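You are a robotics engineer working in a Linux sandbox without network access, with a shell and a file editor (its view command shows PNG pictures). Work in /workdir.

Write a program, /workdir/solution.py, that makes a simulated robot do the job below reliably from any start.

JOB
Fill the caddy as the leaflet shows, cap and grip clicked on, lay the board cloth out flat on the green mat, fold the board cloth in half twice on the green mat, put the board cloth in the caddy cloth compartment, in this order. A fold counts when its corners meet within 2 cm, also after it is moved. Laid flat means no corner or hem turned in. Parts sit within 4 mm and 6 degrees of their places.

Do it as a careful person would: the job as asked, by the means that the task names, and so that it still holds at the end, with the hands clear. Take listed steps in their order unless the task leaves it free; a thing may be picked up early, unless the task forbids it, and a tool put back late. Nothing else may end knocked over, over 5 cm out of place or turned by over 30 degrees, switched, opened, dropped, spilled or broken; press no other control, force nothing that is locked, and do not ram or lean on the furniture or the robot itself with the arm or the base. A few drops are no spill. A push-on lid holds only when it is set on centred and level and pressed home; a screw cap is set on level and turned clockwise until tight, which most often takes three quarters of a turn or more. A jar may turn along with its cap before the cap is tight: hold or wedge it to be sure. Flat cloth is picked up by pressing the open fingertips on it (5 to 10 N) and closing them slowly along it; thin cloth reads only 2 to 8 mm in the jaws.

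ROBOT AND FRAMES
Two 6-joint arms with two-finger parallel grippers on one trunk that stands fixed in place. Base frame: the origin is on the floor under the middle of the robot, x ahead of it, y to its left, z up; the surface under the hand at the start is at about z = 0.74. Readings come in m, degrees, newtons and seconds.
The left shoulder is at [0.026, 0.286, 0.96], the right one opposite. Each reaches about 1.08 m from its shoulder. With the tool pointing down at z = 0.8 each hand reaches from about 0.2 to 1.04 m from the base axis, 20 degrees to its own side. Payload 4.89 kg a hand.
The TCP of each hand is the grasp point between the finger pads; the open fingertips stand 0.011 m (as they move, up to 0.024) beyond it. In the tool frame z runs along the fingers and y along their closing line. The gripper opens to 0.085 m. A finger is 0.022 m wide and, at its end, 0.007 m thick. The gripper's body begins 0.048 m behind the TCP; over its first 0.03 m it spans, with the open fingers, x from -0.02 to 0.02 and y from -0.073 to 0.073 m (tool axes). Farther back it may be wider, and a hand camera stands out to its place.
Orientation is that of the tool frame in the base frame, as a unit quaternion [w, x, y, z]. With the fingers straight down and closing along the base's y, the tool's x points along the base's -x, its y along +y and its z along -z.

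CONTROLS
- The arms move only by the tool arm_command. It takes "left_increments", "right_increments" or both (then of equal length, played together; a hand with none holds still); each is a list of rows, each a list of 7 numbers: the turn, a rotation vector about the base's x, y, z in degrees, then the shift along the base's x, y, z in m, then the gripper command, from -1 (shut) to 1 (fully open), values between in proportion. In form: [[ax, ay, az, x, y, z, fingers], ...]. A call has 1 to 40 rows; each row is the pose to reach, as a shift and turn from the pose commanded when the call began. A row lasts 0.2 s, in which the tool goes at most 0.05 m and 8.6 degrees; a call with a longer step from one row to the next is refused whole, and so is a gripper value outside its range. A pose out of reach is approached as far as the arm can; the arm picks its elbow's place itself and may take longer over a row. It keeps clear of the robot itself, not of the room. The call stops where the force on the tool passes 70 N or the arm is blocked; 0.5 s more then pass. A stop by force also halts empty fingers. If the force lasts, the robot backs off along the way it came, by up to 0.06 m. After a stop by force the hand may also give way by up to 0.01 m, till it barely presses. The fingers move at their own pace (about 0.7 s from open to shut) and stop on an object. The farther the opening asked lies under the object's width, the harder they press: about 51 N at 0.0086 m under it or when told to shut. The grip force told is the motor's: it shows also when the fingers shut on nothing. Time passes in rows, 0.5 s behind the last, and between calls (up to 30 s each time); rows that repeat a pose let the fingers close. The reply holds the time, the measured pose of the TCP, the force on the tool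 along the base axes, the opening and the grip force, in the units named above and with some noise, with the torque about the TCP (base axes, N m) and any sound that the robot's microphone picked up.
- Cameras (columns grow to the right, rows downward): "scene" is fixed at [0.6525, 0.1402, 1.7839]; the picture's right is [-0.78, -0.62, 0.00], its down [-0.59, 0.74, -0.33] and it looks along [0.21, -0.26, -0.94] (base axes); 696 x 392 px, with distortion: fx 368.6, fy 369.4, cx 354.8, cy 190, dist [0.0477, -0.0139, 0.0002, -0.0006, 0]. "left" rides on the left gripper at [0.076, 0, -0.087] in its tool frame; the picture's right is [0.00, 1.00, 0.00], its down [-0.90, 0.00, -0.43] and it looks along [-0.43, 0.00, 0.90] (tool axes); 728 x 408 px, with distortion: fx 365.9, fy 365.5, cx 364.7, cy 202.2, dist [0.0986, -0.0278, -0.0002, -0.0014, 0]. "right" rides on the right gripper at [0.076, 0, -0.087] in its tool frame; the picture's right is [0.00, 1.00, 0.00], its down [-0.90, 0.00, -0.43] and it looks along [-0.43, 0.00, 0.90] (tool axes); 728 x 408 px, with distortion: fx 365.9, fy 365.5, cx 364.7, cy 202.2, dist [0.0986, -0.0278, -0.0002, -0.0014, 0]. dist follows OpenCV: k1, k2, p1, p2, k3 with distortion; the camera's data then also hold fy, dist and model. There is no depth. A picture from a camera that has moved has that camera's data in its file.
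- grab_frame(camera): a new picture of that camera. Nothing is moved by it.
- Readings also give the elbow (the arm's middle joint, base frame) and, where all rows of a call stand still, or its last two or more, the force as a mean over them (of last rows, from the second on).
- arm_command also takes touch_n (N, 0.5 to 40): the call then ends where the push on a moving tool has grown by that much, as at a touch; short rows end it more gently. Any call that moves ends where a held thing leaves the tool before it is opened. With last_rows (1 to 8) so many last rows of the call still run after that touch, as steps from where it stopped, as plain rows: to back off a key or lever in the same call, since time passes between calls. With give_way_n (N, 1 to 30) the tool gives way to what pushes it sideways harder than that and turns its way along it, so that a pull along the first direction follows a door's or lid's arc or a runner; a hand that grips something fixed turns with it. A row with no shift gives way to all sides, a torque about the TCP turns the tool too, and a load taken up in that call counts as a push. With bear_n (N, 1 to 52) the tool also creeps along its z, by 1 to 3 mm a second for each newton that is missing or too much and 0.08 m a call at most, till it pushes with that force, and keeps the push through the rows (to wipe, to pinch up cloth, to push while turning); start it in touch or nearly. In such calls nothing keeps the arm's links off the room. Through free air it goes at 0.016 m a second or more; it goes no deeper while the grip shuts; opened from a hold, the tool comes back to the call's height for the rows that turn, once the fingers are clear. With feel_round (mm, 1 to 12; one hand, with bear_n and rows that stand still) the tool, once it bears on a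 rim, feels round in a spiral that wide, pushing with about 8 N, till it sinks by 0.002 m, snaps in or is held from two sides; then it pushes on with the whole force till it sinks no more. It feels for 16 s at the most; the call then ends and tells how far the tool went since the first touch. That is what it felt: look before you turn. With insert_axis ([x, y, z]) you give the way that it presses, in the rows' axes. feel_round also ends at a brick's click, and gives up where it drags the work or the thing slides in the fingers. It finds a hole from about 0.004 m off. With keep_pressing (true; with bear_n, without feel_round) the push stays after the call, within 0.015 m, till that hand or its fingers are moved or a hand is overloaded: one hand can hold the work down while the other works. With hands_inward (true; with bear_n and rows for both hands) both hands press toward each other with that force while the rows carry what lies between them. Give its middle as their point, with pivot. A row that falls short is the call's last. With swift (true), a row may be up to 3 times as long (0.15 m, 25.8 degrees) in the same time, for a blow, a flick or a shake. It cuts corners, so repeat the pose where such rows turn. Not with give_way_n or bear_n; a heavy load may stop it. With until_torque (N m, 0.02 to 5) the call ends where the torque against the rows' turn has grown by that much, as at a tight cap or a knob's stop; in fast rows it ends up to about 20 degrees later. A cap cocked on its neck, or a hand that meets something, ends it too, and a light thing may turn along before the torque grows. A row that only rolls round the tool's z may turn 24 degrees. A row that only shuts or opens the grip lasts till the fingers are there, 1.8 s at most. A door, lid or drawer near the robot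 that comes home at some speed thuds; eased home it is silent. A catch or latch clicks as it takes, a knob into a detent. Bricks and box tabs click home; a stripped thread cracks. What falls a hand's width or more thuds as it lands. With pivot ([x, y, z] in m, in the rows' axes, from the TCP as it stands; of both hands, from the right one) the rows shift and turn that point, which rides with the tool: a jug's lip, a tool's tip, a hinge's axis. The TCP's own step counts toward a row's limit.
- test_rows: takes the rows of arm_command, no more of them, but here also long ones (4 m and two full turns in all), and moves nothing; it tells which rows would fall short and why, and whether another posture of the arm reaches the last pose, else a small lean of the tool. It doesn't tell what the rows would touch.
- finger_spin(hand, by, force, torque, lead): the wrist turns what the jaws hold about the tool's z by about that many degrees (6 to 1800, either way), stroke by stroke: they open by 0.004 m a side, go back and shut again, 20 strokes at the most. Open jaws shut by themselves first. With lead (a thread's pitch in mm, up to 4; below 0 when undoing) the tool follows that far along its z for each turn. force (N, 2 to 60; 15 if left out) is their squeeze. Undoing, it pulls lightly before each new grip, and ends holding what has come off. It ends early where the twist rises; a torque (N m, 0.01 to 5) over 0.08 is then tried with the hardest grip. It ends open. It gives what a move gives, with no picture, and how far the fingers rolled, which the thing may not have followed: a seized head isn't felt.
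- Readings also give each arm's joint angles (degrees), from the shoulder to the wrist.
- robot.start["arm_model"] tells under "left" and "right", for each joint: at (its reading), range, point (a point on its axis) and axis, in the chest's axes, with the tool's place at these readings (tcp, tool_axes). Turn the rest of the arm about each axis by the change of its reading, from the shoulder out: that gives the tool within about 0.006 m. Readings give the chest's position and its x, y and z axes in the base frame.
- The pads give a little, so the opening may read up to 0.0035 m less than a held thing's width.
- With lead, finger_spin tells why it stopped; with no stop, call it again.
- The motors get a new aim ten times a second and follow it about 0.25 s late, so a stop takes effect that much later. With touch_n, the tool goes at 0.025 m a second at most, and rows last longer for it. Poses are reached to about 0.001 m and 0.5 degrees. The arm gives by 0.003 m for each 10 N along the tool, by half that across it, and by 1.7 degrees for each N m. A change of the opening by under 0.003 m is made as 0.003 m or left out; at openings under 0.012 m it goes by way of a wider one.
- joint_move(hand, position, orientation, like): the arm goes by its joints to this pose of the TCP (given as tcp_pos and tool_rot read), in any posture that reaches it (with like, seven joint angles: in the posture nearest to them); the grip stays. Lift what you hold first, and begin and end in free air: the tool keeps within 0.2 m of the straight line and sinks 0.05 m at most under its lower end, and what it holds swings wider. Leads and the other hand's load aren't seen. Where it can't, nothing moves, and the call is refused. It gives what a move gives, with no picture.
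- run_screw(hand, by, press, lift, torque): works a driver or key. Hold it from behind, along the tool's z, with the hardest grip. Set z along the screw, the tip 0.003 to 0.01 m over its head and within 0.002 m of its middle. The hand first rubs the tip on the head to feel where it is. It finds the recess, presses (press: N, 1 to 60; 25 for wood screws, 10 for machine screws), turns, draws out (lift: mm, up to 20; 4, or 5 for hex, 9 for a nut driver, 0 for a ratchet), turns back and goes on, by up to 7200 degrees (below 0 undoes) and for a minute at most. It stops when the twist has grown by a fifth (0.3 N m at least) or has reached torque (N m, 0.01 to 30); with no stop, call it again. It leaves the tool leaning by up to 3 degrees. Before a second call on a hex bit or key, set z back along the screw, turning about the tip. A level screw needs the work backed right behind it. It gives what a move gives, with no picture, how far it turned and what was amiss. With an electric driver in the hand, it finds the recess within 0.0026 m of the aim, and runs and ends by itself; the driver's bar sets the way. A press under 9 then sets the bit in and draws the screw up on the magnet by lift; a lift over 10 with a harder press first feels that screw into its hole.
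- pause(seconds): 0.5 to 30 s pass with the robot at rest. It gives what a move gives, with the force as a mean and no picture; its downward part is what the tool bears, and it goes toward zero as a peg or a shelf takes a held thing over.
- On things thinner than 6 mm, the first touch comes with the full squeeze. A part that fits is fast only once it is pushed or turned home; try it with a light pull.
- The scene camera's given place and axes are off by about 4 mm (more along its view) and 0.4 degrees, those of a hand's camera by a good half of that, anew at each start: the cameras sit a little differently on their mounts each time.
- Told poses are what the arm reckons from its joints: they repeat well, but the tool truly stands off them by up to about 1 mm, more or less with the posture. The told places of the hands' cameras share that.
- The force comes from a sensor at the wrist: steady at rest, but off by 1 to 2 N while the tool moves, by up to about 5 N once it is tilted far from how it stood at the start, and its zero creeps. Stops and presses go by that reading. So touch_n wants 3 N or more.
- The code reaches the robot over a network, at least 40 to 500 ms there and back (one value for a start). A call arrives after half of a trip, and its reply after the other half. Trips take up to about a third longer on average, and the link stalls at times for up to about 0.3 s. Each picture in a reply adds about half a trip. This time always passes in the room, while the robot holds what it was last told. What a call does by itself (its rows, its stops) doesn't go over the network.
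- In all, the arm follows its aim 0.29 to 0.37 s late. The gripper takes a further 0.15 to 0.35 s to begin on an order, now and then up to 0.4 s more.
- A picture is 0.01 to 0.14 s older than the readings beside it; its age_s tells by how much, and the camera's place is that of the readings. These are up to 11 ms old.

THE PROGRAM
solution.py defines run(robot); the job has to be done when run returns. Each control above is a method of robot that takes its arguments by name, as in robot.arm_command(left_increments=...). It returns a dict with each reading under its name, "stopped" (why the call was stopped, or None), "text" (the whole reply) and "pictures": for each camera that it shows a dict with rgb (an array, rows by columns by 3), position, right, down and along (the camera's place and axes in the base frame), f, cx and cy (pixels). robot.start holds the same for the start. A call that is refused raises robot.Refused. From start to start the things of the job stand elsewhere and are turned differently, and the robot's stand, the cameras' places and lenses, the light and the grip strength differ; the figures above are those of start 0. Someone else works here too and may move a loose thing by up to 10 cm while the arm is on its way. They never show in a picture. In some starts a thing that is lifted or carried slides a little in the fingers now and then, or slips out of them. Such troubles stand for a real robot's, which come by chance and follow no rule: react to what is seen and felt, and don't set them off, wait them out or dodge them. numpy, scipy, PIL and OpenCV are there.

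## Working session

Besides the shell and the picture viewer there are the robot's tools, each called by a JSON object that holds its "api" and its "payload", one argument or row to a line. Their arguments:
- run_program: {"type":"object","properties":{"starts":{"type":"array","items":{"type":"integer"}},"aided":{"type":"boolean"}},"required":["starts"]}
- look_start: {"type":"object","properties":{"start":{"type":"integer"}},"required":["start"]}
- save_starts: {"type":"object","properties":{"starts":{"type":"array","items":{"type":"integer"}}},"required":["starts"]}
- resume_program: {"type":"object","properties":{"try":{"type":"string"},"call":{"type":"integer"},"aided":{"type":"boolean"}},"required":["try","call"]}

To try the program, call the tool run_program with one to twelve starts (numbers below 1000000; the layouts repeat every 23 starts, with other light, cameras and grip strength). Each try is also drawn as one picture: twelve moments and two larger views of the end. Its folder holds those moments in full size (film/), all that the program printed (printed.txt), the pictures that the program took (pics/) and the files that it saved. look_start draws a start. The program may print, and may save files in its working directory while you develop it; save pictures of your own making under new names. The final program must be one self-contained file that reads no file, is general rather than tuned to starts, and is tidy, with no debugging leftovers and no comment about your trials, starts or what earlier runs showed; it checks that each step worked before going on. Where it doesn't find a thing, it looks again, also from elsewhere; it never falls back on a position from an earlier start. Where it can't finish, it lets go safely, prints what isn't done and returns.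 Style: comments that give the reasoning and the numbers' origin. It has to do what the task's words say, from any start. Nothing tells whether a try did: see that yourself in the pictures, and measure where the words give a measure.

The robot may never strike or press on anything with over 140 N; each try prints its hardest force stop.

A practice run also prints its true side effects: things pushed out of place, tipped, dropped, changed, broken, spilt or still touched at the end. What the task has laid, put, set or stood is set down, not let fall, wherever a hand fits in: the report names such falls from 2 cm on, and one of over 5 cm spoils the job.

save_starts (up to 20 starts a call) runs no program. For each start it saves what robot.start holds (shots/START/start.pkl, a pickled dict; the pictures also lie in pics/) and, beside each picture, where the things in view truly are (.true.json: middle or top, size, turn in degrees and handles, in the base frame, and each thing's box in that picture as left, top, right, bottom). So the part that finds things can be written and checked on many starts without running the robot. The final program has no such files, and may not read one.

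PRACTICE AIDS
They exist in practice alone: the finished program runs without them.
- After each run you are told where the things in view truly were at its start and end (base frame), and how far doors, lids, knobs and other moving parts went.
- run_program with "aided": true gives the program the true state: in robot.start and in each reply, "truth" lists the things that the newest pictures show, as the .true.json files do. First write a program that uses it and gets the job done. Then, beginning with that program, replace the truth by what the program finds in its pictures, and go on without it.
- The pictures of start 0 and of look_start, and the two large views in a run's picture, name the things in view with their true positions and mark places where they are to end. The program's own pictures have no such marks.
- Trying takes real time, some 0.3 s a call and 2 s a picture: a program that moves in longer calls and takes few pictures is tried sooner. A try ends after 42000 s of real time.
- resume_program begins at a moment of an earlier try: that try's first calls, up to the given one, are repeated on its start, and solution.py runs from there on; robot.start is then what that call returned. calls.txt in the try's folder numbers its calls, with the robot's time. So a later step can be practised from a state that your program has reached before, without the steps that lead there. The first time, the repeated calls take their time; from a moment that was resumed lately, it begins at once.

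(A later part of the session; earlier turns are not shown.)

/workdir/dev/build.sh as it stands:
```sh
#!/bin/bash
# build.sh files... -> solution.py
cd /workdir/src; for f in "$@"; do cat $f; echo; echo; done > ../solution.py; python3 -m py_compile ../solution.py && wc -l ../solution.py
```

```bash
cd /workdir; wc -l src/*.py; cat dev/b.sh; cat src/a_base.py src/z_dbg.py
```

```text
   281 src/a_base.py
   150 src/b_things.py
   245 src/c_eyes.py
   235 src/c_see.py
   484 src/d_kit.py
    94 src/e_shape.py
   545 src/f_cloth.py
    19 src/g_run.py
    11 src/t_all.py
    13 src/t_cloth.py
     7 src/t_drag.py
    19 src/t_draw.py
    15 src/t_f.py
     8 src/t_kit.py
    38 src/t_lib.py
    11 src/t_res.py
    24 src/t_survey.py
    46 src/t_truth.py
    16 src/t_x.py
    13 src/z_dbg.py
  2274 total
#!/bin/bash
/workdir/dev/build.sh a_base.py z_dbg.py b_things.py c_see.py c_eyes.py d_kit.py e_shape.py f_cloth.py "$@"
"""Fill the board-care caddy, then spread, fold and stow the board cloth.

Lengths are in metres, angles in degrees, forces in newtons, all in the base frame.
A pose is a pair (position, rotation matrix).
"""
import re
from collections import namedtuple
from itertools import permutations, product

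import cv2
import numpy as np
from scipy.optimize import linear_sum_assignment
from scipy.spatial.transform import Rotation
np.set_printoptions(precision=4, suppress=True, linewidth=170)  #DBG

LEFT, RIGHT = HANDS = ('left', 'right')
SIDE = {LEFT: -1, RIGHT: 1}
TABLE = 0.74
UP = np.array([0., 0., 1.])


class Trouble(Exception):
    """A step that did not work, even after it was tried again."""


# ---------------------------------------------------------------- geometry

def unit(v):
    v = np.asarray(v, float)
    return v / np.maximum(np.linalg.norm(v, axis=-1, keepdims=True), 1e-12)


def norm(v):
    return np.linalg.norm(v, axis=-1)


def turn(vector):
    return Rotation.from_rotvec(vector, degrees=True).as_matrix()


def turn_of(R):
    return Rotation.from_matrix(R).as_rotvec(degrees=True)


def rx(angle):
    return turn(np.multiply.outer(angle, [1., 0., 0.]))


def ry(angle):
    return turn(np.multiply.outer(angle, [0., 1., 0.]))


def rz(angle):
    return turn(np.multiply.outer(angle, UP))


def at(xy, z):
    return np.array([xy[0], xy[1], z], float)


def bearing(v):
    return np.degrees(np.arctan2(v[1], v[0]))


def heading(angle):
    return np.array([np.cos(np.radians(angle)), np.sin(np.radians(angle))])


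def wrap(angle, period=360):
    return (angle + period / 2) % period - period / 2


def grid(*axes):
    """Every combination of the given values, one to a row."""
    return np.stack(np.meshgrid(*axes, indexing='ij'), -1).reshape(-1, len(axes)).astype(float)


def tool(spin=0., lean=0., roll=0.):
    """Fingers down, leaning toward the bearing `spin`, with the camera on the side behind."""
    return rz(spin) @ ry(-np.asarray(lean)) @ rx(roll) @ np.diag([-1., 1., -1.])


# ---------------------------------------------------------------- the arms' shape

# From robot.start["arm_model"]: the first joints stand here, upper arm and forearm span 0.817,
# the wrist is set off by 0.134 and 0.1, and the TCP lies 0.242 beyond it.
BASE = {LEFT: np.array([0.06, 0.42, 0.96]), RIGHT: np.array([0.06, -0.42, 0.96])}
MAX_STRETCH, MAX_ROLL = 0.806, 172
CAMERA, SIGHT = np.array([0.076, 0., -0.087]), unit([-0.43, 0., 0.90])
OPEN = 0.085


def wrist(hand, p, z):
    """The wrist's centre, the normal of the arm's plane and the middle wrist joint's axis."""
    centre = p - 0.242 * z
    d = centre - BASE[hand]
    offset = np.arcsin(np.minimum(0.134 / np.hypot(d[..., 0], d[..., 1]), 1))
    swing = np.arctan2(d[..., 1], d[..., 0]) - SIDE[hand] * offset
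    normal = np.stack([-np.sin(swing), np.cos(swing), 0 * swing], -1)
    return centre, normal, unit(np.cross(z, normal))


def posture(hand, p, R):
    """How far the arm is stretched, and how far its last joint is rolled."""
    z, x = R[..., 2], R[..., 0]
    centre, normal, axis = wrist(hand, p, z)
    stretch = norm(centre - 0.1 * axis - SIDE[hand] * 0.134 * normal - BASE[hand])
    return stretch, np.degrees(np.arctan2((np.cross(axis, x) * z).sum(-1), -(axis * x).sum(-1)))


def in_reach(hand, p, R):
    stretch, roll = posture(hand, p, R)
    return (stretch < MAX_STRETCH) & (abs(roll) < MAX_ROLL)


def rolled(hand, p, z, roll):
    """The orientation that has its fingers along z and the last joint at that roll."""
    x = turn(-z * roll) @ -wrist(hand, p, z)[2]
    return np.stack([x, np.cross(z, x), z], -1)


def tip(gap):
    """How far the fingertips stand beyond the TCP: they swing on 57 mm links, 11 to 24.5 mm."""
    return -0.0323 + np.sqrt(0.057 ** 2 - (gap / 2 - 0.005) ** 2)


def clearance(hand, p, R, gap, balls):
    """For each pose, the least room between the hand or forearm and the balls (x, y, z, radius)."""
    if not len(balls):
        return np.ones(len(p))
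    X = balls[:, :3].astype(np.float32)
    q = ((X - p[:, None]) @ R).astype(np.float32)
    q[..., 1] = abs(q[..., 1])

    def box(low, high):
        return norm(np.maximum(np.maximum(np.float32(low) - q, q - np.float32(high)), 0))

    def link(a, b):
        d, e = X - a[:, None], (b - a)[:, None]
        share = np.clip((d * e).sum(-1) / (e * e).sum(-1), 0, 1)
        return norm(d - share[..., None] * e) - 0.045

    centre, normal, axis = wrist(hand, p, R[..., 2])
    bend = centre - 0.1 * axis
    forearm = bend - SIDE[hand] * 0.134 * normal
    barrel = np.hypot(np.maximum(norm(q[..., :2]) - 0.039, 0),
                      np.maximum(abs(q[..., 2] + 0.18) - 0.105, 0))
    room = np.min([box([-0.011, gap / 2, -0.03], [0.011, gap / 2 + 0.012, tip(gap)]),  # fingers
                   box([-0.02, 0, -0.08], [0.02, gap / 2 + 0.03, -0.03]),              # knuckles
                   box([0.03, 0, -0.125], [0.10, 0.022, -0.07]),                       # camera
                   box([-0.056, 0, -0.128], [0, 0.018, -0.084]),                       # plug box
                   barrel, link(centre + 0.02 * axis, bend), link(bend, forearm),
                   link(forearm, forearm + 0.2 * unit(BASE[hand] - forearm))], 0)
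    return (room - balls[:, 3]).min(1)


def lowest(p, R, gap):
    """The height of the hand's lowest point."""
    corners = np.vstack([grid([-0.011, 0.011], [-gap / 2 - 0.007, gap / 2 + 0.007], [tip(gap)]),
                         grid([-0.02, 0.02], [-gap / 2 - 0.03, gap / 2 + 0.03], [-0.03]),
                         grid([-0.056, 0.10], [-0.022, 0.022], [-0.075]),
                         grid([-0.04, 0.04], [-0.04, 0.04], [-0.08, -0.28])])
    return p[..., 2] + (R[..., 2, :] @ corners.T).min(-1)


# ---------------------------------------------------------------- moving

class Arms:
    """Moves to poses in the base frame, on top of the robot's rows of increments."""

    def __init__(self, robot):
        self.robot, self.last = robot, robot.start
        self.gap = {hand: OPEN for hand in HANDS}   # the openings asked for
        self.heard = ''
        self.rest = {}      # the rows that a stop has left over

    def pos(self, hand):
        return np.array(self.last[hand + '_tcp_pos'])

    def rot(self, hand):
        return Rotation.from_quat(np.roll(self.last[hand + '_tool_rot'], -1)).as_matrix()

    def pose(self, hand):
        return self.pos(hand), self.rot(hand)

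    def opening(self, hand):
        return self.last[hand + '_finger_gap']

    def force(self, hand):
        return np.array(self.last.get(hand + '_mean force', self.last[hand + '_force']))

    def torque(self, hand):
        return np.array(self.last[hand + '_wrist_torque'])

    def send(self, paths, gaps=None, **options):
        """Play one pose to a row for each hand. True if every row was reached."""
        gaps, done = gaps or {}, 0
        count = len(next(iter(paths.values())))
        finished = True
        while done < count and finished:
            rows = {}
            for hand, path in paths.items():
                p0, R0 = self.pose(hand)
                rows[hand] = []
                for k in range(done, min(done + 40, count)):
                    swing = turn_of(path[k][1] @ R0.T)
                    if norm(swing) > 165:   # a rotation vector would jump at half a turn
                        break
                    gap = gaps[hand][k] if hand in gaps else self.gap[hand]
                    rows[hand].append([*map(float, swing), *map(float, path[k][0] - p0),
                                       float(np.clip(2 * gap / OPEN - 1, -1, 1))])
            size = min(map(len, rows.values()))
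            self.last = self.robot.arm_command(
                **{hand + '_increments': rows[hand][:size] for hand in rows}, **options)
            stop = re.search(r'row (\d+)', self.last['stopped'] or '')
            done += int(stop[1]) - 1 if stop else size
            self.heard += ''.join(line for line in self.last['text'].splitlines() if 'heard' in line)
            finished = not self.last['stopped'] and 'out of reach' not in self.last['text']
            self.tell(options)  #DBG
        self.gap.update({hand: gaps[hand][-1] for hand in gaps})
        self.rest = {hand: path[done:] for hand, path in paths.items()}
        return finished

    def tell(self, options):  #DBG
        for l in self.last['text'].split('\n'):  #DBG
            if 'force on the tool changed' in l or ('touch_n' in options and 'touch' in l and 'sound' not in l): continue  #DBG
            if any(w in l for w in ('reach', 'sound', 'heard', 'stopped', 'click', 'went', 'left the')): dbg('   !', self.last['time'], l[:230])  #DBG

    def go(self, ways, step=0.045, hold=0, ease=False, **options):
        """Move each hand through its poses in straight lines, `step` to a row.

        The last joint's roll is blended, so that it never winds past its end. `hold` rows of
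        standing still follow. An orientation of None keeps the one before.
        """
        ways = {hand: [way] if isinstance(way, tuple) else way for hand, way in ways.items()}
        paths = {hand: [] for hand in ways}
        now = {hand: self.pose(hand) for hand in ways}
        for leg in zip(*ways.values()):
            goal = {hand: (np.array(p, float), now[hand][1] if R is None else R)
                    for hand, (p, R) in zip(ways, leg)}
            rolls = {hand: (posture(hand, *now[hand])[1], posture(hand, *goal[hand])[1])
                     for hand in ways}
            count = 1
            for hand in ways:
                length = norm(goal[hand][0] - now[hand][0])
                swing = np.degrees(np.arccos(min(1, now[hand][1][:, 2] @ goal[hand][1][:, 2])))
                # A row may turn by 8.6 degrees; the arm's own swing adds to the roll.
                count = max(count, length / step,
                            (abs(rolls[hand][1] - rolls[hand][0]) + swing) / 7.5 + 15 * length)
            count = int(np.ceil(count * (1.5 if ease else 1)))
            for hand in ways:
                (p0, R0), (p1, R1), (roll0, roll1) = now[hand], goal[hand], rolls[hand]
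                for t in np.arange(1, count + 1) / count:
                    t = t * t * (3 - 2 * t) if ease else t
                    p, z = p0 + t * (p1 - p0), unit(R0[:, 2] + t * (R1[:, 2] - R0[:, 2]))
                    paths[hand].append((p, rolled(hand, p, z, roll0 + t * (roll1 - roll0))))
            now = goal
        return self.send({hand: path + path[-1:] * hold for hand, path in paths.items()}, **options)

    def move(self, hand, *poses, **options):
        return self.go({hand: list(poses)}, **options)

    def travel(self, hand, *poses):
        """Move through free air, and come to rest."""
        if not self.move(hand, *poses, hold=1) and self.last['stopped']:
            raise Trouble(f'the {hand} hand was stopped on its way')

    def shift(self, hand, by, **options):
        return self.move(hand, (self.pos(hand) + by, None), **options)

    def grip(self, gaps, rows=1, hold=0, **options):
        """Bring the jaws to these openings, evenly over so many rows."""
        steps = {hand: [*np.linspace(self.gap[hand], gap, rows + 1)[1:], *[gap] * hold]
                 for hand, gap in gaps.items()}
        return self.send({hand: [self.pose(hand)] * (rows + hold) for hand in gaps}, steps, **options)

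    def picture(self, camera):
        reply = self.robot.grab_frame(camera=camera)
        self.truth = reply.get('truth')  #DBG
        keep(self, reply['pictures'][camera], camera)  #DBG
        return reply['pictures'][camera]
import pickle, os  #DBG
_LOG = []  #DBG
_N = [0]  #DBG
def dbg(*a, loud=False):  #DBG
    line = ' '.join(('%.4f' % x if isinstance(x, float) else str(x)) for x in a)  #DBG
    open('log.txt', 'a').write(line + '\n')  #DBG
    if loud: print(line)  #DBG
def keep(arms, pic, camera):  #DBG
    _N[0] += 1; name = 'v%03d_%s' % (_N[0], camera)  #DBG
    cv2.imwrite(name + '.png', pic['rgb'][:, :, ::-1])  #DBG
    pickle.dump(dict({k: v for k, v in pic.items() if k != 'rgb'}, truth=arms.truth, camera=camera, state={k: v for k, v in arms.last.items() if k.startswith(('left', 'right', 'time'))}), open(name + '.pkl', 'wb'))  #DBG
    dbg('  pic', name, arms.last['time'])  #DBG
AGAIN, CAP = 0, 1100  #DBG
```

```bash
cd /workdir; cat src/b_things.py src/c_eyes.py
```

```text
# ---------------------------------------------------------------- the things of the kit
# Sizes were measured in close-ups from the hand camera. Each thing's origin is the middle
# of its foot, with z up.

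def ring(radius, z, x=0., y=0., count=32):
    angles = np.arange(count) * 2 * np.pi / count
    return np.stack([x + radius * np.cos(angles), y + radius * np.sin(angles), z + 0 * angles], 1)


def balls_along(xs, ys, zs, radius):
    points = grid(xs, ys, zs)
    return np.c_[points, np.full(len(points), radius)]


class Shape:
    """A part: its convex outline, the balls that stand for it as an obstacle, and its grip."""

    def __init__(self, colour, outline, balls, width, height, length=None, grip_z=None,
                 plain=(), printed=(), foot=-1.):
        self.colour, self.outline, self.balls = colour, outline, balls
        self.width, self.height = width, height
        self.length = length     # boxes only: along their x
        self.grip_z = grip_z     # tall parts only: where the TCP takes them
        self.plain = plain       # round parts only: heights that show the pure colour
        self.printed = printed   # spans of height where print or a white piece breaks the outline
        self.foot = foot         # seen from above, the outline below this is lost in glare and shadow


def box_shape(colour, height, inset=0.):
    half = np.array([0.0545, 0.0235])
    outline = np.vstack([grid(*np.outer(half - inset, [-1, 1]), [0]),
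                         grid(*np.outer(half, [-1, 1]), [0.008, height])])
    balls = balls_along(np.linspace(-0.047, 0.047, 7), [-0.016, 0, 0.016], [0.014], 0.009)
    return Shape(colour, outline, balls, 2 * half[1], height, length=2 * half[0], foot=height - 0.005)


def round_shape(colour, profile, height, **more):
    radius = max(r for r, _ in profile)
    zs = np.arange(height - 0.006, 0, -0.012)
    balls = balls_along([0], [0], zs, radius)
    balls[:, 3] = np.interp(zs, [z for _, z in profile], [r for r, _ in profile])
    outline = np.vstack([ring(r, z) for r, z in profile])
    return Shape(colour, outline, balls, 2 * radius, height, **more)


PENS = ('black pen', 'blue pen', 'red pen', 'green pen')
PEN_BAND = 0.098    # the white ring under a pen's cap
SHAPES = {
    'pad': box_shape('black', 0.014, inset=0.0009),
    'grip': box_shape('yellow', 0.022),
    'bottle': round_shape('teal', [(0.02, 0.001), (0.02, 0.076), (0.0175, 0.084), (0.0125, 0.089)],
                          0.116, grip_z=0.076, plain=(0.01, 0.07, 0.08),
                          printed=[(0.008, 0.062), (0.086, 1)], foot=0.01),
    'cap': round_shape('teal', [(0.0125, 0), (0.0125, 0.029), (0.0115, 0.03)], 0.03, plain=(0.01, 0.028)),
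    **{pen: round_shape(pen.split()[0], [(0.0078, 0), (0.0078, 0.131), (0.0065, 0.134)], 0.134,
                        grip_z=0.121, plain=(0.115, 0.135), printed=[(0.029, 0.104)])
       for pen in PENS},
}
BOTTLE_NECK = np.vstack([ring(0.012, 0.089), ring(0.011, 0.103), ring(0.006, 0.116)])
RACK_FLOOR, RACK_TOP = 0.005, 0.031

# The caddy: a cloth compartment at -y, and at +y a block with the holes.
CADDY_HALF, CADDY_TOP, CADDY_FLOOR = np.array([0.105, 0.156]), 0.036, 0.004
COMPARTMENT = np.array([0., -0.052, CADDY_FLOOR])
RECESS, BOTTLE_HOLE = np.array([-0.0342, 0.0815, 0.031]), np.array([0.074, 0.104, 0.005])
PEN_HOLES = [np.array([-0.082 + 0.036 * k, 0.134, 0.005]) for k in range(4)]
DOTS = [at(hole - [0, 0.0174, 0], CADDY_TOP) for hole in PEN_HOLES]
CADDY_MARKS = [*(ring(0.00865, CADDY_TOP - 0.001, *hole[:2]) for hole in PEN_HOLES),
               *(ring(0.0043, CADDY_TOP, *dot[:2]) for dot in DOTS),
               ring(0.021, CADDY_TOP - 0.001, *BOTTLE_HOLE[:2])]
MAT_HALF, MAT_Z = np.array([0.183, 0.167]), TABLE + 0.002
CADDY_BALLS = np.vstack([
    balls_along([-0.102, 0.102], np.arange(-0.153, 0.05, 0.017), [0.026], 0.006),
    balls_along(np.linspace(-0.102, 0.102, 13), [-0.153], [0.026], 0.006),
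    balls_along(np.linspace(-0.095, 0.095, 10), np.linspace(0.057, 0.146, 5), [0.024], 0.012)])


class Thing:
    def __init__(self, name, p, R=None, sunk=-1., contents=()):
        self.name, self.p = name, np.array(p, float)
        self.R = np.eye(3) if R is None else R
        self.shape = SHAPES.get(name)
        self.sunk = sunk            # up to this height it is out of sight in a hole
        self.contents = contents    # the things that it carries, in its own frame
        self.match = self.views = 0

    def rated(self, match, views):
        self.match, self.views = match, views
        return self

    @property
    def yaw(self):
        return bearing(self.R[:, 0])

    @property
    def upright(self):
        return self.R[2, 2] > 0.95

    @property
    def across(self):
        """The level axis at right angles to its length."""
        return unit(np.cross(UP, self.R[:, 0 if self.shape.length else 2]))

    @property
    def middle(self):
        return self.place([0, 0, self.shape.height / 2] if self.shape else [0, 0, 0])

    def place(self, local):
        """Points of the thing's own frame in the base frame."""
        return self.p + np.asarray(local, float) @ self.R.T

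    def posed(self, p, R):
        return Thing(self.name, p, R, self.sunk, self.contents)

    def out_of(self, p, R):
        """This thing, given in the frame (p, R), in the base frame."""
        return self.posed(p + R @ self.p, R @ self.R)

    def into(self, p, R):
        return self.posed(R.T @ (self.p - p), R.T @ self.R)

    def carried(self):
        return [thing.out_of(self.p, self.R) for thing in self.contents]

    def moved(self, by):
        """The same thing, shifted by[:3] and turned by[3:] about its middle."""
        swing, middle = turn(by[3:]), self.middle
        return self.posed(middle + by[:3] + swing @ (self.p - middle), swing @ self.R)

    def pieces(self):
        """The convex pieces by which it is known in a picture, with their colours."""
        if self.name == 'caddy':
            return [(mark, 'mark') for mark in CADDY_MARKS]
        if self.name == 'mat':
            return [(grid(*np.outer(MAT_HALF, [-1, 1]), [0]), 'mat')]
        return [(self.shape.outline, self.shape.colour)]

    def hides(self, other, eye):
        return (self.shape is not None and self.name != other.name
                and (other.shape is None or norm(self.middle - eye) < norm(other.middle - eye)))

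    def balls(self):
        local = CADDY_BALLS if self.name == 'caddy' else self.shape.balls
        return np.c_[self.place(local[:, :3]), local[:, 3]]


def room_between(balls, others):
    if not len(others):
        return 1.
    return (norm(balls[:, None, :3] - others[:, :3]) - balls[:, None, 3] - others[:, 3]).min()
# ---------------------------------------------------------------- finding things

PARK = {LEFT: (np.array([0.55, 0.55, 1.02]), tool()), RIGHT: (np.array([0.55, -0.45, 1.02]), tool())}
TABLE_EDGE = 0.585
FOUND = 0.6     # true outlines match to 0.75 or more, wrong ones to 0.5 at the most


def sight(hand, target, spin, distance):
    """The pose whose camera looks at the target from as nearly above as the arm can reach."""
    away = unit((target - BASE[hand]) * [1, 1, 0])
    for slant in range(0, 51, 5):
        swing = turn(slant * np.cross(away, UP))
        R = swing @ tool(spin, -20)     # the target shows above the fingers
        p = target + distance * swing @ UP - R @ CAMERA
        if in_reach(hand, p, R):
            break
    return p, R


def caddy_guesses(pictures, plan):
    """Its grey gives the caddy within 2 cm; the pattern of holes and dots does the rest."""
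    grey = plan.votes(pictures, 'grey', TABLE + CADDY_TOP)
    smooth = plan.blur(grey, 0.002)
    marks = np.array([mark.mean(0)[:2] for mark in CADDY_MARKS])
    between = np.vstack([marks[:8] + [0.018, 0], marks[:4] + [0, 0.016],
                         ring(0.026, 0, *BOTTLE_HOLE[:2], count=8)[:, :2]])
    shifts = np.arange(-0.024, 0.025, 0.003)
    for patch in plan.patches(grey > 0.5, 0.02, 0.025)[:2]:
        middle, along = rectangle(patch)
        for yaw in (along - 90, along + 90):
            poses = grid(shifts, shifts, np.arange(-9, 10, 1.5)) + [*middle, yaw]
            turned = rz(poses[:, 2])[:, :2, :2].transpose(0, 2, 1)
            score = (plan.read(smooth, poses[:, None, :2] + between @ turned).mean(1)
                     - plan.read(smooth, poses[:, None, :2] + marks @ turned).mean(1))
            for pose in poses[np.argsort(-score)[[0, 5, 20]]]:
                yield Thing('caddy', at(pose, TABLE + 0.001), rz(pose[2]))  # partly on the 2 mm mat


def part_guesses(name, pictures, plan):
    """Rough poses for a part, standing or lying, from where the pictures have its colour."""
    shape = SHAPES[name]
    radius, top = shape.width / 2, shape.outline[:, 2].max()
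    if shape.plain:
        # Pictures from different sides agree on the colour only where the part stands.
        votes = np.mean([plan.votes(pictures, shape.colour, TABLE + z) for z in shape.plain], 0)
        for xy in plan.peaks(plan.blur(votes, 0.6 * radius) - plan.blur(votes, 2 * radius), 6, 0.008):
            yield (Thing(name, at(xy, TABLE + RACK_FLOOR), sunk=RACK_TOP - 0.003) if name in PENS
                   else Thing(name, at(xy, TABLE)))
    mask = plan.votes(pictures, shape.colour, TABLE + (top if shape.length else radius)) > 0.5
    if shape.length:    # thin dark walls and shadows must not be taken for a piece of it
        mask = cv2.morphologyEx(np.uint8(mask), cv2.MORPH_OPEN, plan.disc(0.012))
    for patch in plan.patches(mask, 0.3 * shape.width * (shape.length or top), 0.012)[:5]:
        middle, along = rectangle(patch)
        if shape.length:
            yield Thing(name, at(middle, TABLE), rz(along))
        else:
            for R in rz([along, along + 180]) @ ry(90):
                yield Thing(name, at(middle, TABLE + radius) - R[:, 2] * top / 2, R)


def cap_first(pen, pictures):
    """A fallen pen's outline fits either way round; its white ring tells which."""
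    other = pen.posed(pen.place([0, 0, pen.shape.height]), pen.R @ rx(180)).rated(pen.match, pen.views)

    def whiteness(thing):
        band = thing.place(ring(0.003, PEN_BAND, count=6))[None]
        return sum(picture.sample(picture.project(band)).min(-1).min() for picture in pictures)

    return max(pen, other, key=whiteness)


class Eyes:
    """Keeps track of where things are. The kit is seen with the right hand's camera."""

    def __init__(self, arms):
        self.arms = arms
        self.mounts = {camera: np.zeros(6) for camera in (*HANDS, 'scene')}
        self.things = {}    # the caddy and the loose parts
        self.load = None    # what the right hand holds, in the tool's frame
        self.fixed = np.empty((0, 4))   # balls for the pens' rack and the leaflet
        self.mat = self.dots = None

    def snap(self, camera):
        arms = self.arms
        hand = (*arms.pose(camera), arms.opening(camera)) if camera in HANDS else None
        return Picture(arms.picture(camera), self.mounts[camera], hand)

    def look(self, hand, target, spin, distance):
        self.arms.travel(hand, sight(hand, target, spin, distance))
        return self.snap(hand)

    def around(self, hand, target, distance, spins=(-70, 0, 70), aside=0.):
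        """Pictures of a spot from several sides, beginning with the side that is nearest."""
        if posture(hand, *self.arms.pose(hand))[1] * posture(hand, *sight(hand, target, spins[-1], distance))[1] > 0:
            spins = spins[::-1]
        return [self.look(hand, target + at(aside * heading(spin), 0), spin, distance) for spin in spins]

    def everything(self, *skip):
        things = list(self.things.values())
        if 'caddy' in self.things:
            things += self.things['caddy'].carried()
        return [thing for thing in things if thing.name not in skip]

    def obstacles(self, *skip):
        return np.vstack([self.fixed, *(thing.balls() for thing in self.everything(*skip))])

    def fit(self, thing, pictures, freedom=STANDING, **options):
        others = list(self.things.values()) if thing.name == 'caddy' else self.everything()
        if self.load and len(pictures) == 1:
            others.append(self.load.out_of(*self.arms.pose(RIGHT)))
        return fit(thing, pictures, freedom, others, **options)

    def on_mat(self, p, margin):
        return (abs((p - self.mat.p) @ self.mat.R)[..., :2] < MAT_HALF + margin).all(-1)

    # ---- searching

    def kit_plan(self):
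        return Plan([TABLE_EDGE, self.mat.p[1] - 0.9], [1.22, self.mat.p[1] + 0.25], 0.003)

    def sweep(self):
        """Overlapping pictures of the table from the mat's middle to its right end."""
        return [self.look(RIGHT, np.array([0.87, self.mat.p[1] + y, TABLE]), spin, 0.39) for y, spin in
                [(-0.68, 90), (-0.5, 90), (-0.32, 90), (-0.14, 90), (-0.14, -90), (-0.42, -90)]]

    def search(self, name, pictures, plan, also=(), reaches=(10, 6, 3, 2.5)):
        """The pose that explains the pictures best, or None."""
        if name == 'caddy':
            contents = self.things[name].contents if name in self.things else ()
            guesses = [Thing(name, guess.p, guess.R, contents=contents) for guess in caddy_guesses(pictures, plan)]
        else:
            taken = [thing.balls() for thing in self.everything(name, 'caddy')]
            guesses = [guess for guess in part_guesses(name, pictures, plan)
                       if all(room_between(guess.balls(), balls) > -0.012 for balls in taken)] + [*also]

        def worth(thing):
            return thing.match * min(thing.views / 1.2, 1) ** 0.5

        fits = sorted((self.fit(guess, pictures, STANDING if guess.upright else LYING, reaches=reaches)
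                       for guess in guesses), key=worth)
        if fits and name != 'caddy' and worth(fits[-1]) < 0.8:     # it may lean on something
            # On the caddy's wall, that lifts its middle by 0.02 and tips it by 20 degrees.
            leaning = [self.fit(guess.moved(np.array([0, 0, 0.02 * abs(way), *(20 * way * guess.across)])),
                                pictures, ANY_WAY, reaches=(14, 10, 6, 4, 3, 2.5))
                       for guess in fits[-3:] for way in (0, -1, 1)]
            fits += [thing for thing in sorted(leaning, key=worth) if worth(thing) > worth(fits[-1]) + 0.12]
        dbg('  search', name, ['%.2f/%.1f' % (f.match, f.views) for f in fits[::-1][:4]], fits[-1].p if fits else None, fits[-1].R[2, 2] if fits else None)  #DBG
        if not fits or worth(fits[-1]) < FOUND:
            return None
        best = fits[-1]
        return cap_first(best, pictures) if name in PENS and not best.upright else best

    def find(self, name, also=()):
        """Look for a thing where it was, then all over the kit's side of the table."""
        found = None
        if name in self.things:
            spot = self.things[name].place([0, 0.1, 0] if name == 'caddy' else [0, 0, 0])
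            pictures = self.around(RIGHT, at(spot, TABLE + 0.02), 0.36, aside=0.06)
            found = self.search(name, pictures, self.kit_plan(), also)
        found = found or self.search(name, self.sweep(), self.kit_plan(), also)
        if not found:
            raise Trouble(f'the {name} is nowhere to be seen')
        self.things[name] = found
        self.audit(name)  #DBG
        return found

    def check(self, name, picture):
        """Whether the picture has a thing about where it was; if so, its place is brought up to date."""
        before = self.things[name]
        now = self.fit(before, [picture], reaches=(10, 6, 3, 2.5))
        dbg('  check', name, 'match %.2f views %.2f' % (now.match, now.views), ((now.p - before.p) * 1000).round(1), '%.1f' % wrap(now.yaw - before.yaw))  #DBG
        if now.views < (2.5 if name == 'caddy' else 0.3):
            return True     # too little of it is in view to say otherwise
        if now.match >= FOUND:
            self.things[name] = now
        self.audit(name)  #DBG
        return now.match >= FOUND

    def audit(self, name, thing=None, tag='audit'):  #DBG
        thing = thing or self.things[name]; key = {'caddy': 'caddy', 'pad': 'pad', 'grip': 'grip', 'bottle': 'bottle', 'cap': 'cap'}.get(name, 'pen')  #DBG
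        c = thing.place([0, 0, 0.018 if name == 'caddy' else 0.0115 if name == 'pad' else thing.shape.height / 2])  #DBG
        t = min((t for t in self.arms.truth or () if t['name'].endswith(key) and 'centre' in t), key=lambda t: norm(t['centre'] - c), default=None)  #DBG
        if t: e = c - t['centre']; dbg('   ', tag, name, 'err', (e * 1000).round(1), 'tilt', t['tilt'], 'yaw %.1f' % wrap(thing.yaw - t['yaw'], 180) if key in ('caddy', 'pad', 'grip') else '', 'BAD' if norm(e) > 0.003 else '')  #DBG

    # ---- the first look

    def find_mat(self, scene):
        plan = Plan([TABLE_EDGE, -0.5], [1.2, 0.8], 0.003)
        patches = plan.patches(plan.votes([scene], 'mat', MAT_Z) > 0.5, 0.03, 0.01)
        if not patches:
            raise Trouble('the mat is nowhere to be seen')
        # The caddy may hide much of its right side, so the guess goes by the left and far edges.
        corner = np.percentile(patches[0], 99.5, axis=0)
        self.mat = fit(Thing('mat', at(corner - MAT_HALF, MAT_Z)), [scene], STANDING)

    def find_leaflet(self, scene):
        """Its print gives the line on which the leaflet stands; from there it leans back by 35 degrees."""
        plan = Plan(self.mat.p[:2] + [MAT_HALF[0] + 0.01, -0.7], [1.3, self.mat.p[1] + 0.4], 0.004)
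        for thing in self.everything():
            balls = thing.balls()[:, None]
            scene.cover(scene.free, np.vstack(balls[..., :3] + (balls[..., 3:] + 0.015) * ring(1, 0, count=8)))
        ink = plan.votes([scene], 'ink', TABLE)
        for patch in plan.patches(cv2.dilate(ink, plan.disc(0.035)), 0.03, 0.01)[:1]:
            xy = patch[plan.read(ink, patch) > 0]
            # Of the lines that touch the print from in front, the foot is the nearest to its middle.
            R = min(rz(np.arange(-20, 21)), key=lambda R: -np.percentile((xy - xy.mean(0)) @ R[:2, 0], 1))
            depth, along = (xy @ R[:2, :2]).T
            foot = np.percentile(depth, 1) - 0.015
            span = along[depth < foot + 0.11]
            y, z = grid(np.arange(span.min() - 0.02, span.max() + 0.03, 0.03), np.arange(0.01, 0.27, 0.03)).T
            centres = np.c_[foot + 0.02 + 0.7 * z, y, TABLE + z] @ R.T
            self.fixed = np.vstack([self.fixed, np.c_[centres, np.full(len(z), 0.02)]])

    def read_dots(self, pictures):
        """Which pen goes into which hole."""
        spots = self.things['caddy'].place(DOTS)[None]
        votes = np.array([sum(looks(SHAPES[pen].colour, picture.sample(picture.project(spots)))[0]
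                              & (picture.sample(picture.project(spots), picture.free)[0] > 0)
                              for picture in pictures) for pen in PENS])
        self.dots = [PENS[k] for k in linear_sum_assignment(-votes.T)[1]]

    def survey(self):
        self.arms.go(PARK, hold=1)
        scene = self.snap('scene')
        self.find_mat(scene)
        pictures, plan = self.sweep(), self.kit_plan()
        caddy = self.search('caddy', pictures, plan, reaches=(10, 6, 5)) or self.find('caddy')
        # Close-ups of the holes from three sides tell how the camera sits on its mount.
        pictures += self.around(RIGHT, caddy.place([0, 0.11, CADDY_TOP]), 0.25, (-90, 0, 90))
        self.things['caddy'] = fit(caddy, pictures, STANDING, reaches=(8, 5, 3, 2.5, 2.5), calibrate=True)
        self.read_dots(pictures)
        # Things of a colour of their own come first; they then rule out wrong guesses for the others.
        parts = ('grip', *PENS[1:], 'pad', 'bottle', PENS[0], 'cap')
        for name in parts:
            found = self.search(name, pictures, plan)
            if found:
                self.things[name] = found
        for name in parts:
            self.things[name] = self.fit(self.things[name], pictures) if name in self.things else self.find(name)
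        feet = np.array([self.things[pen].p[:2] for pen in PENS])
        middle, along = rectangle(feet)
        reach = norm(feet - middle).max() + 0.009
        rack = [[*(middle + t * heading(along)), TABLE + 0.015, 0.019] for t in np.linspace(-reach, reach, 13)]
        self.fixed = np.array(rack)
        self.find_leaflet(scene)
```

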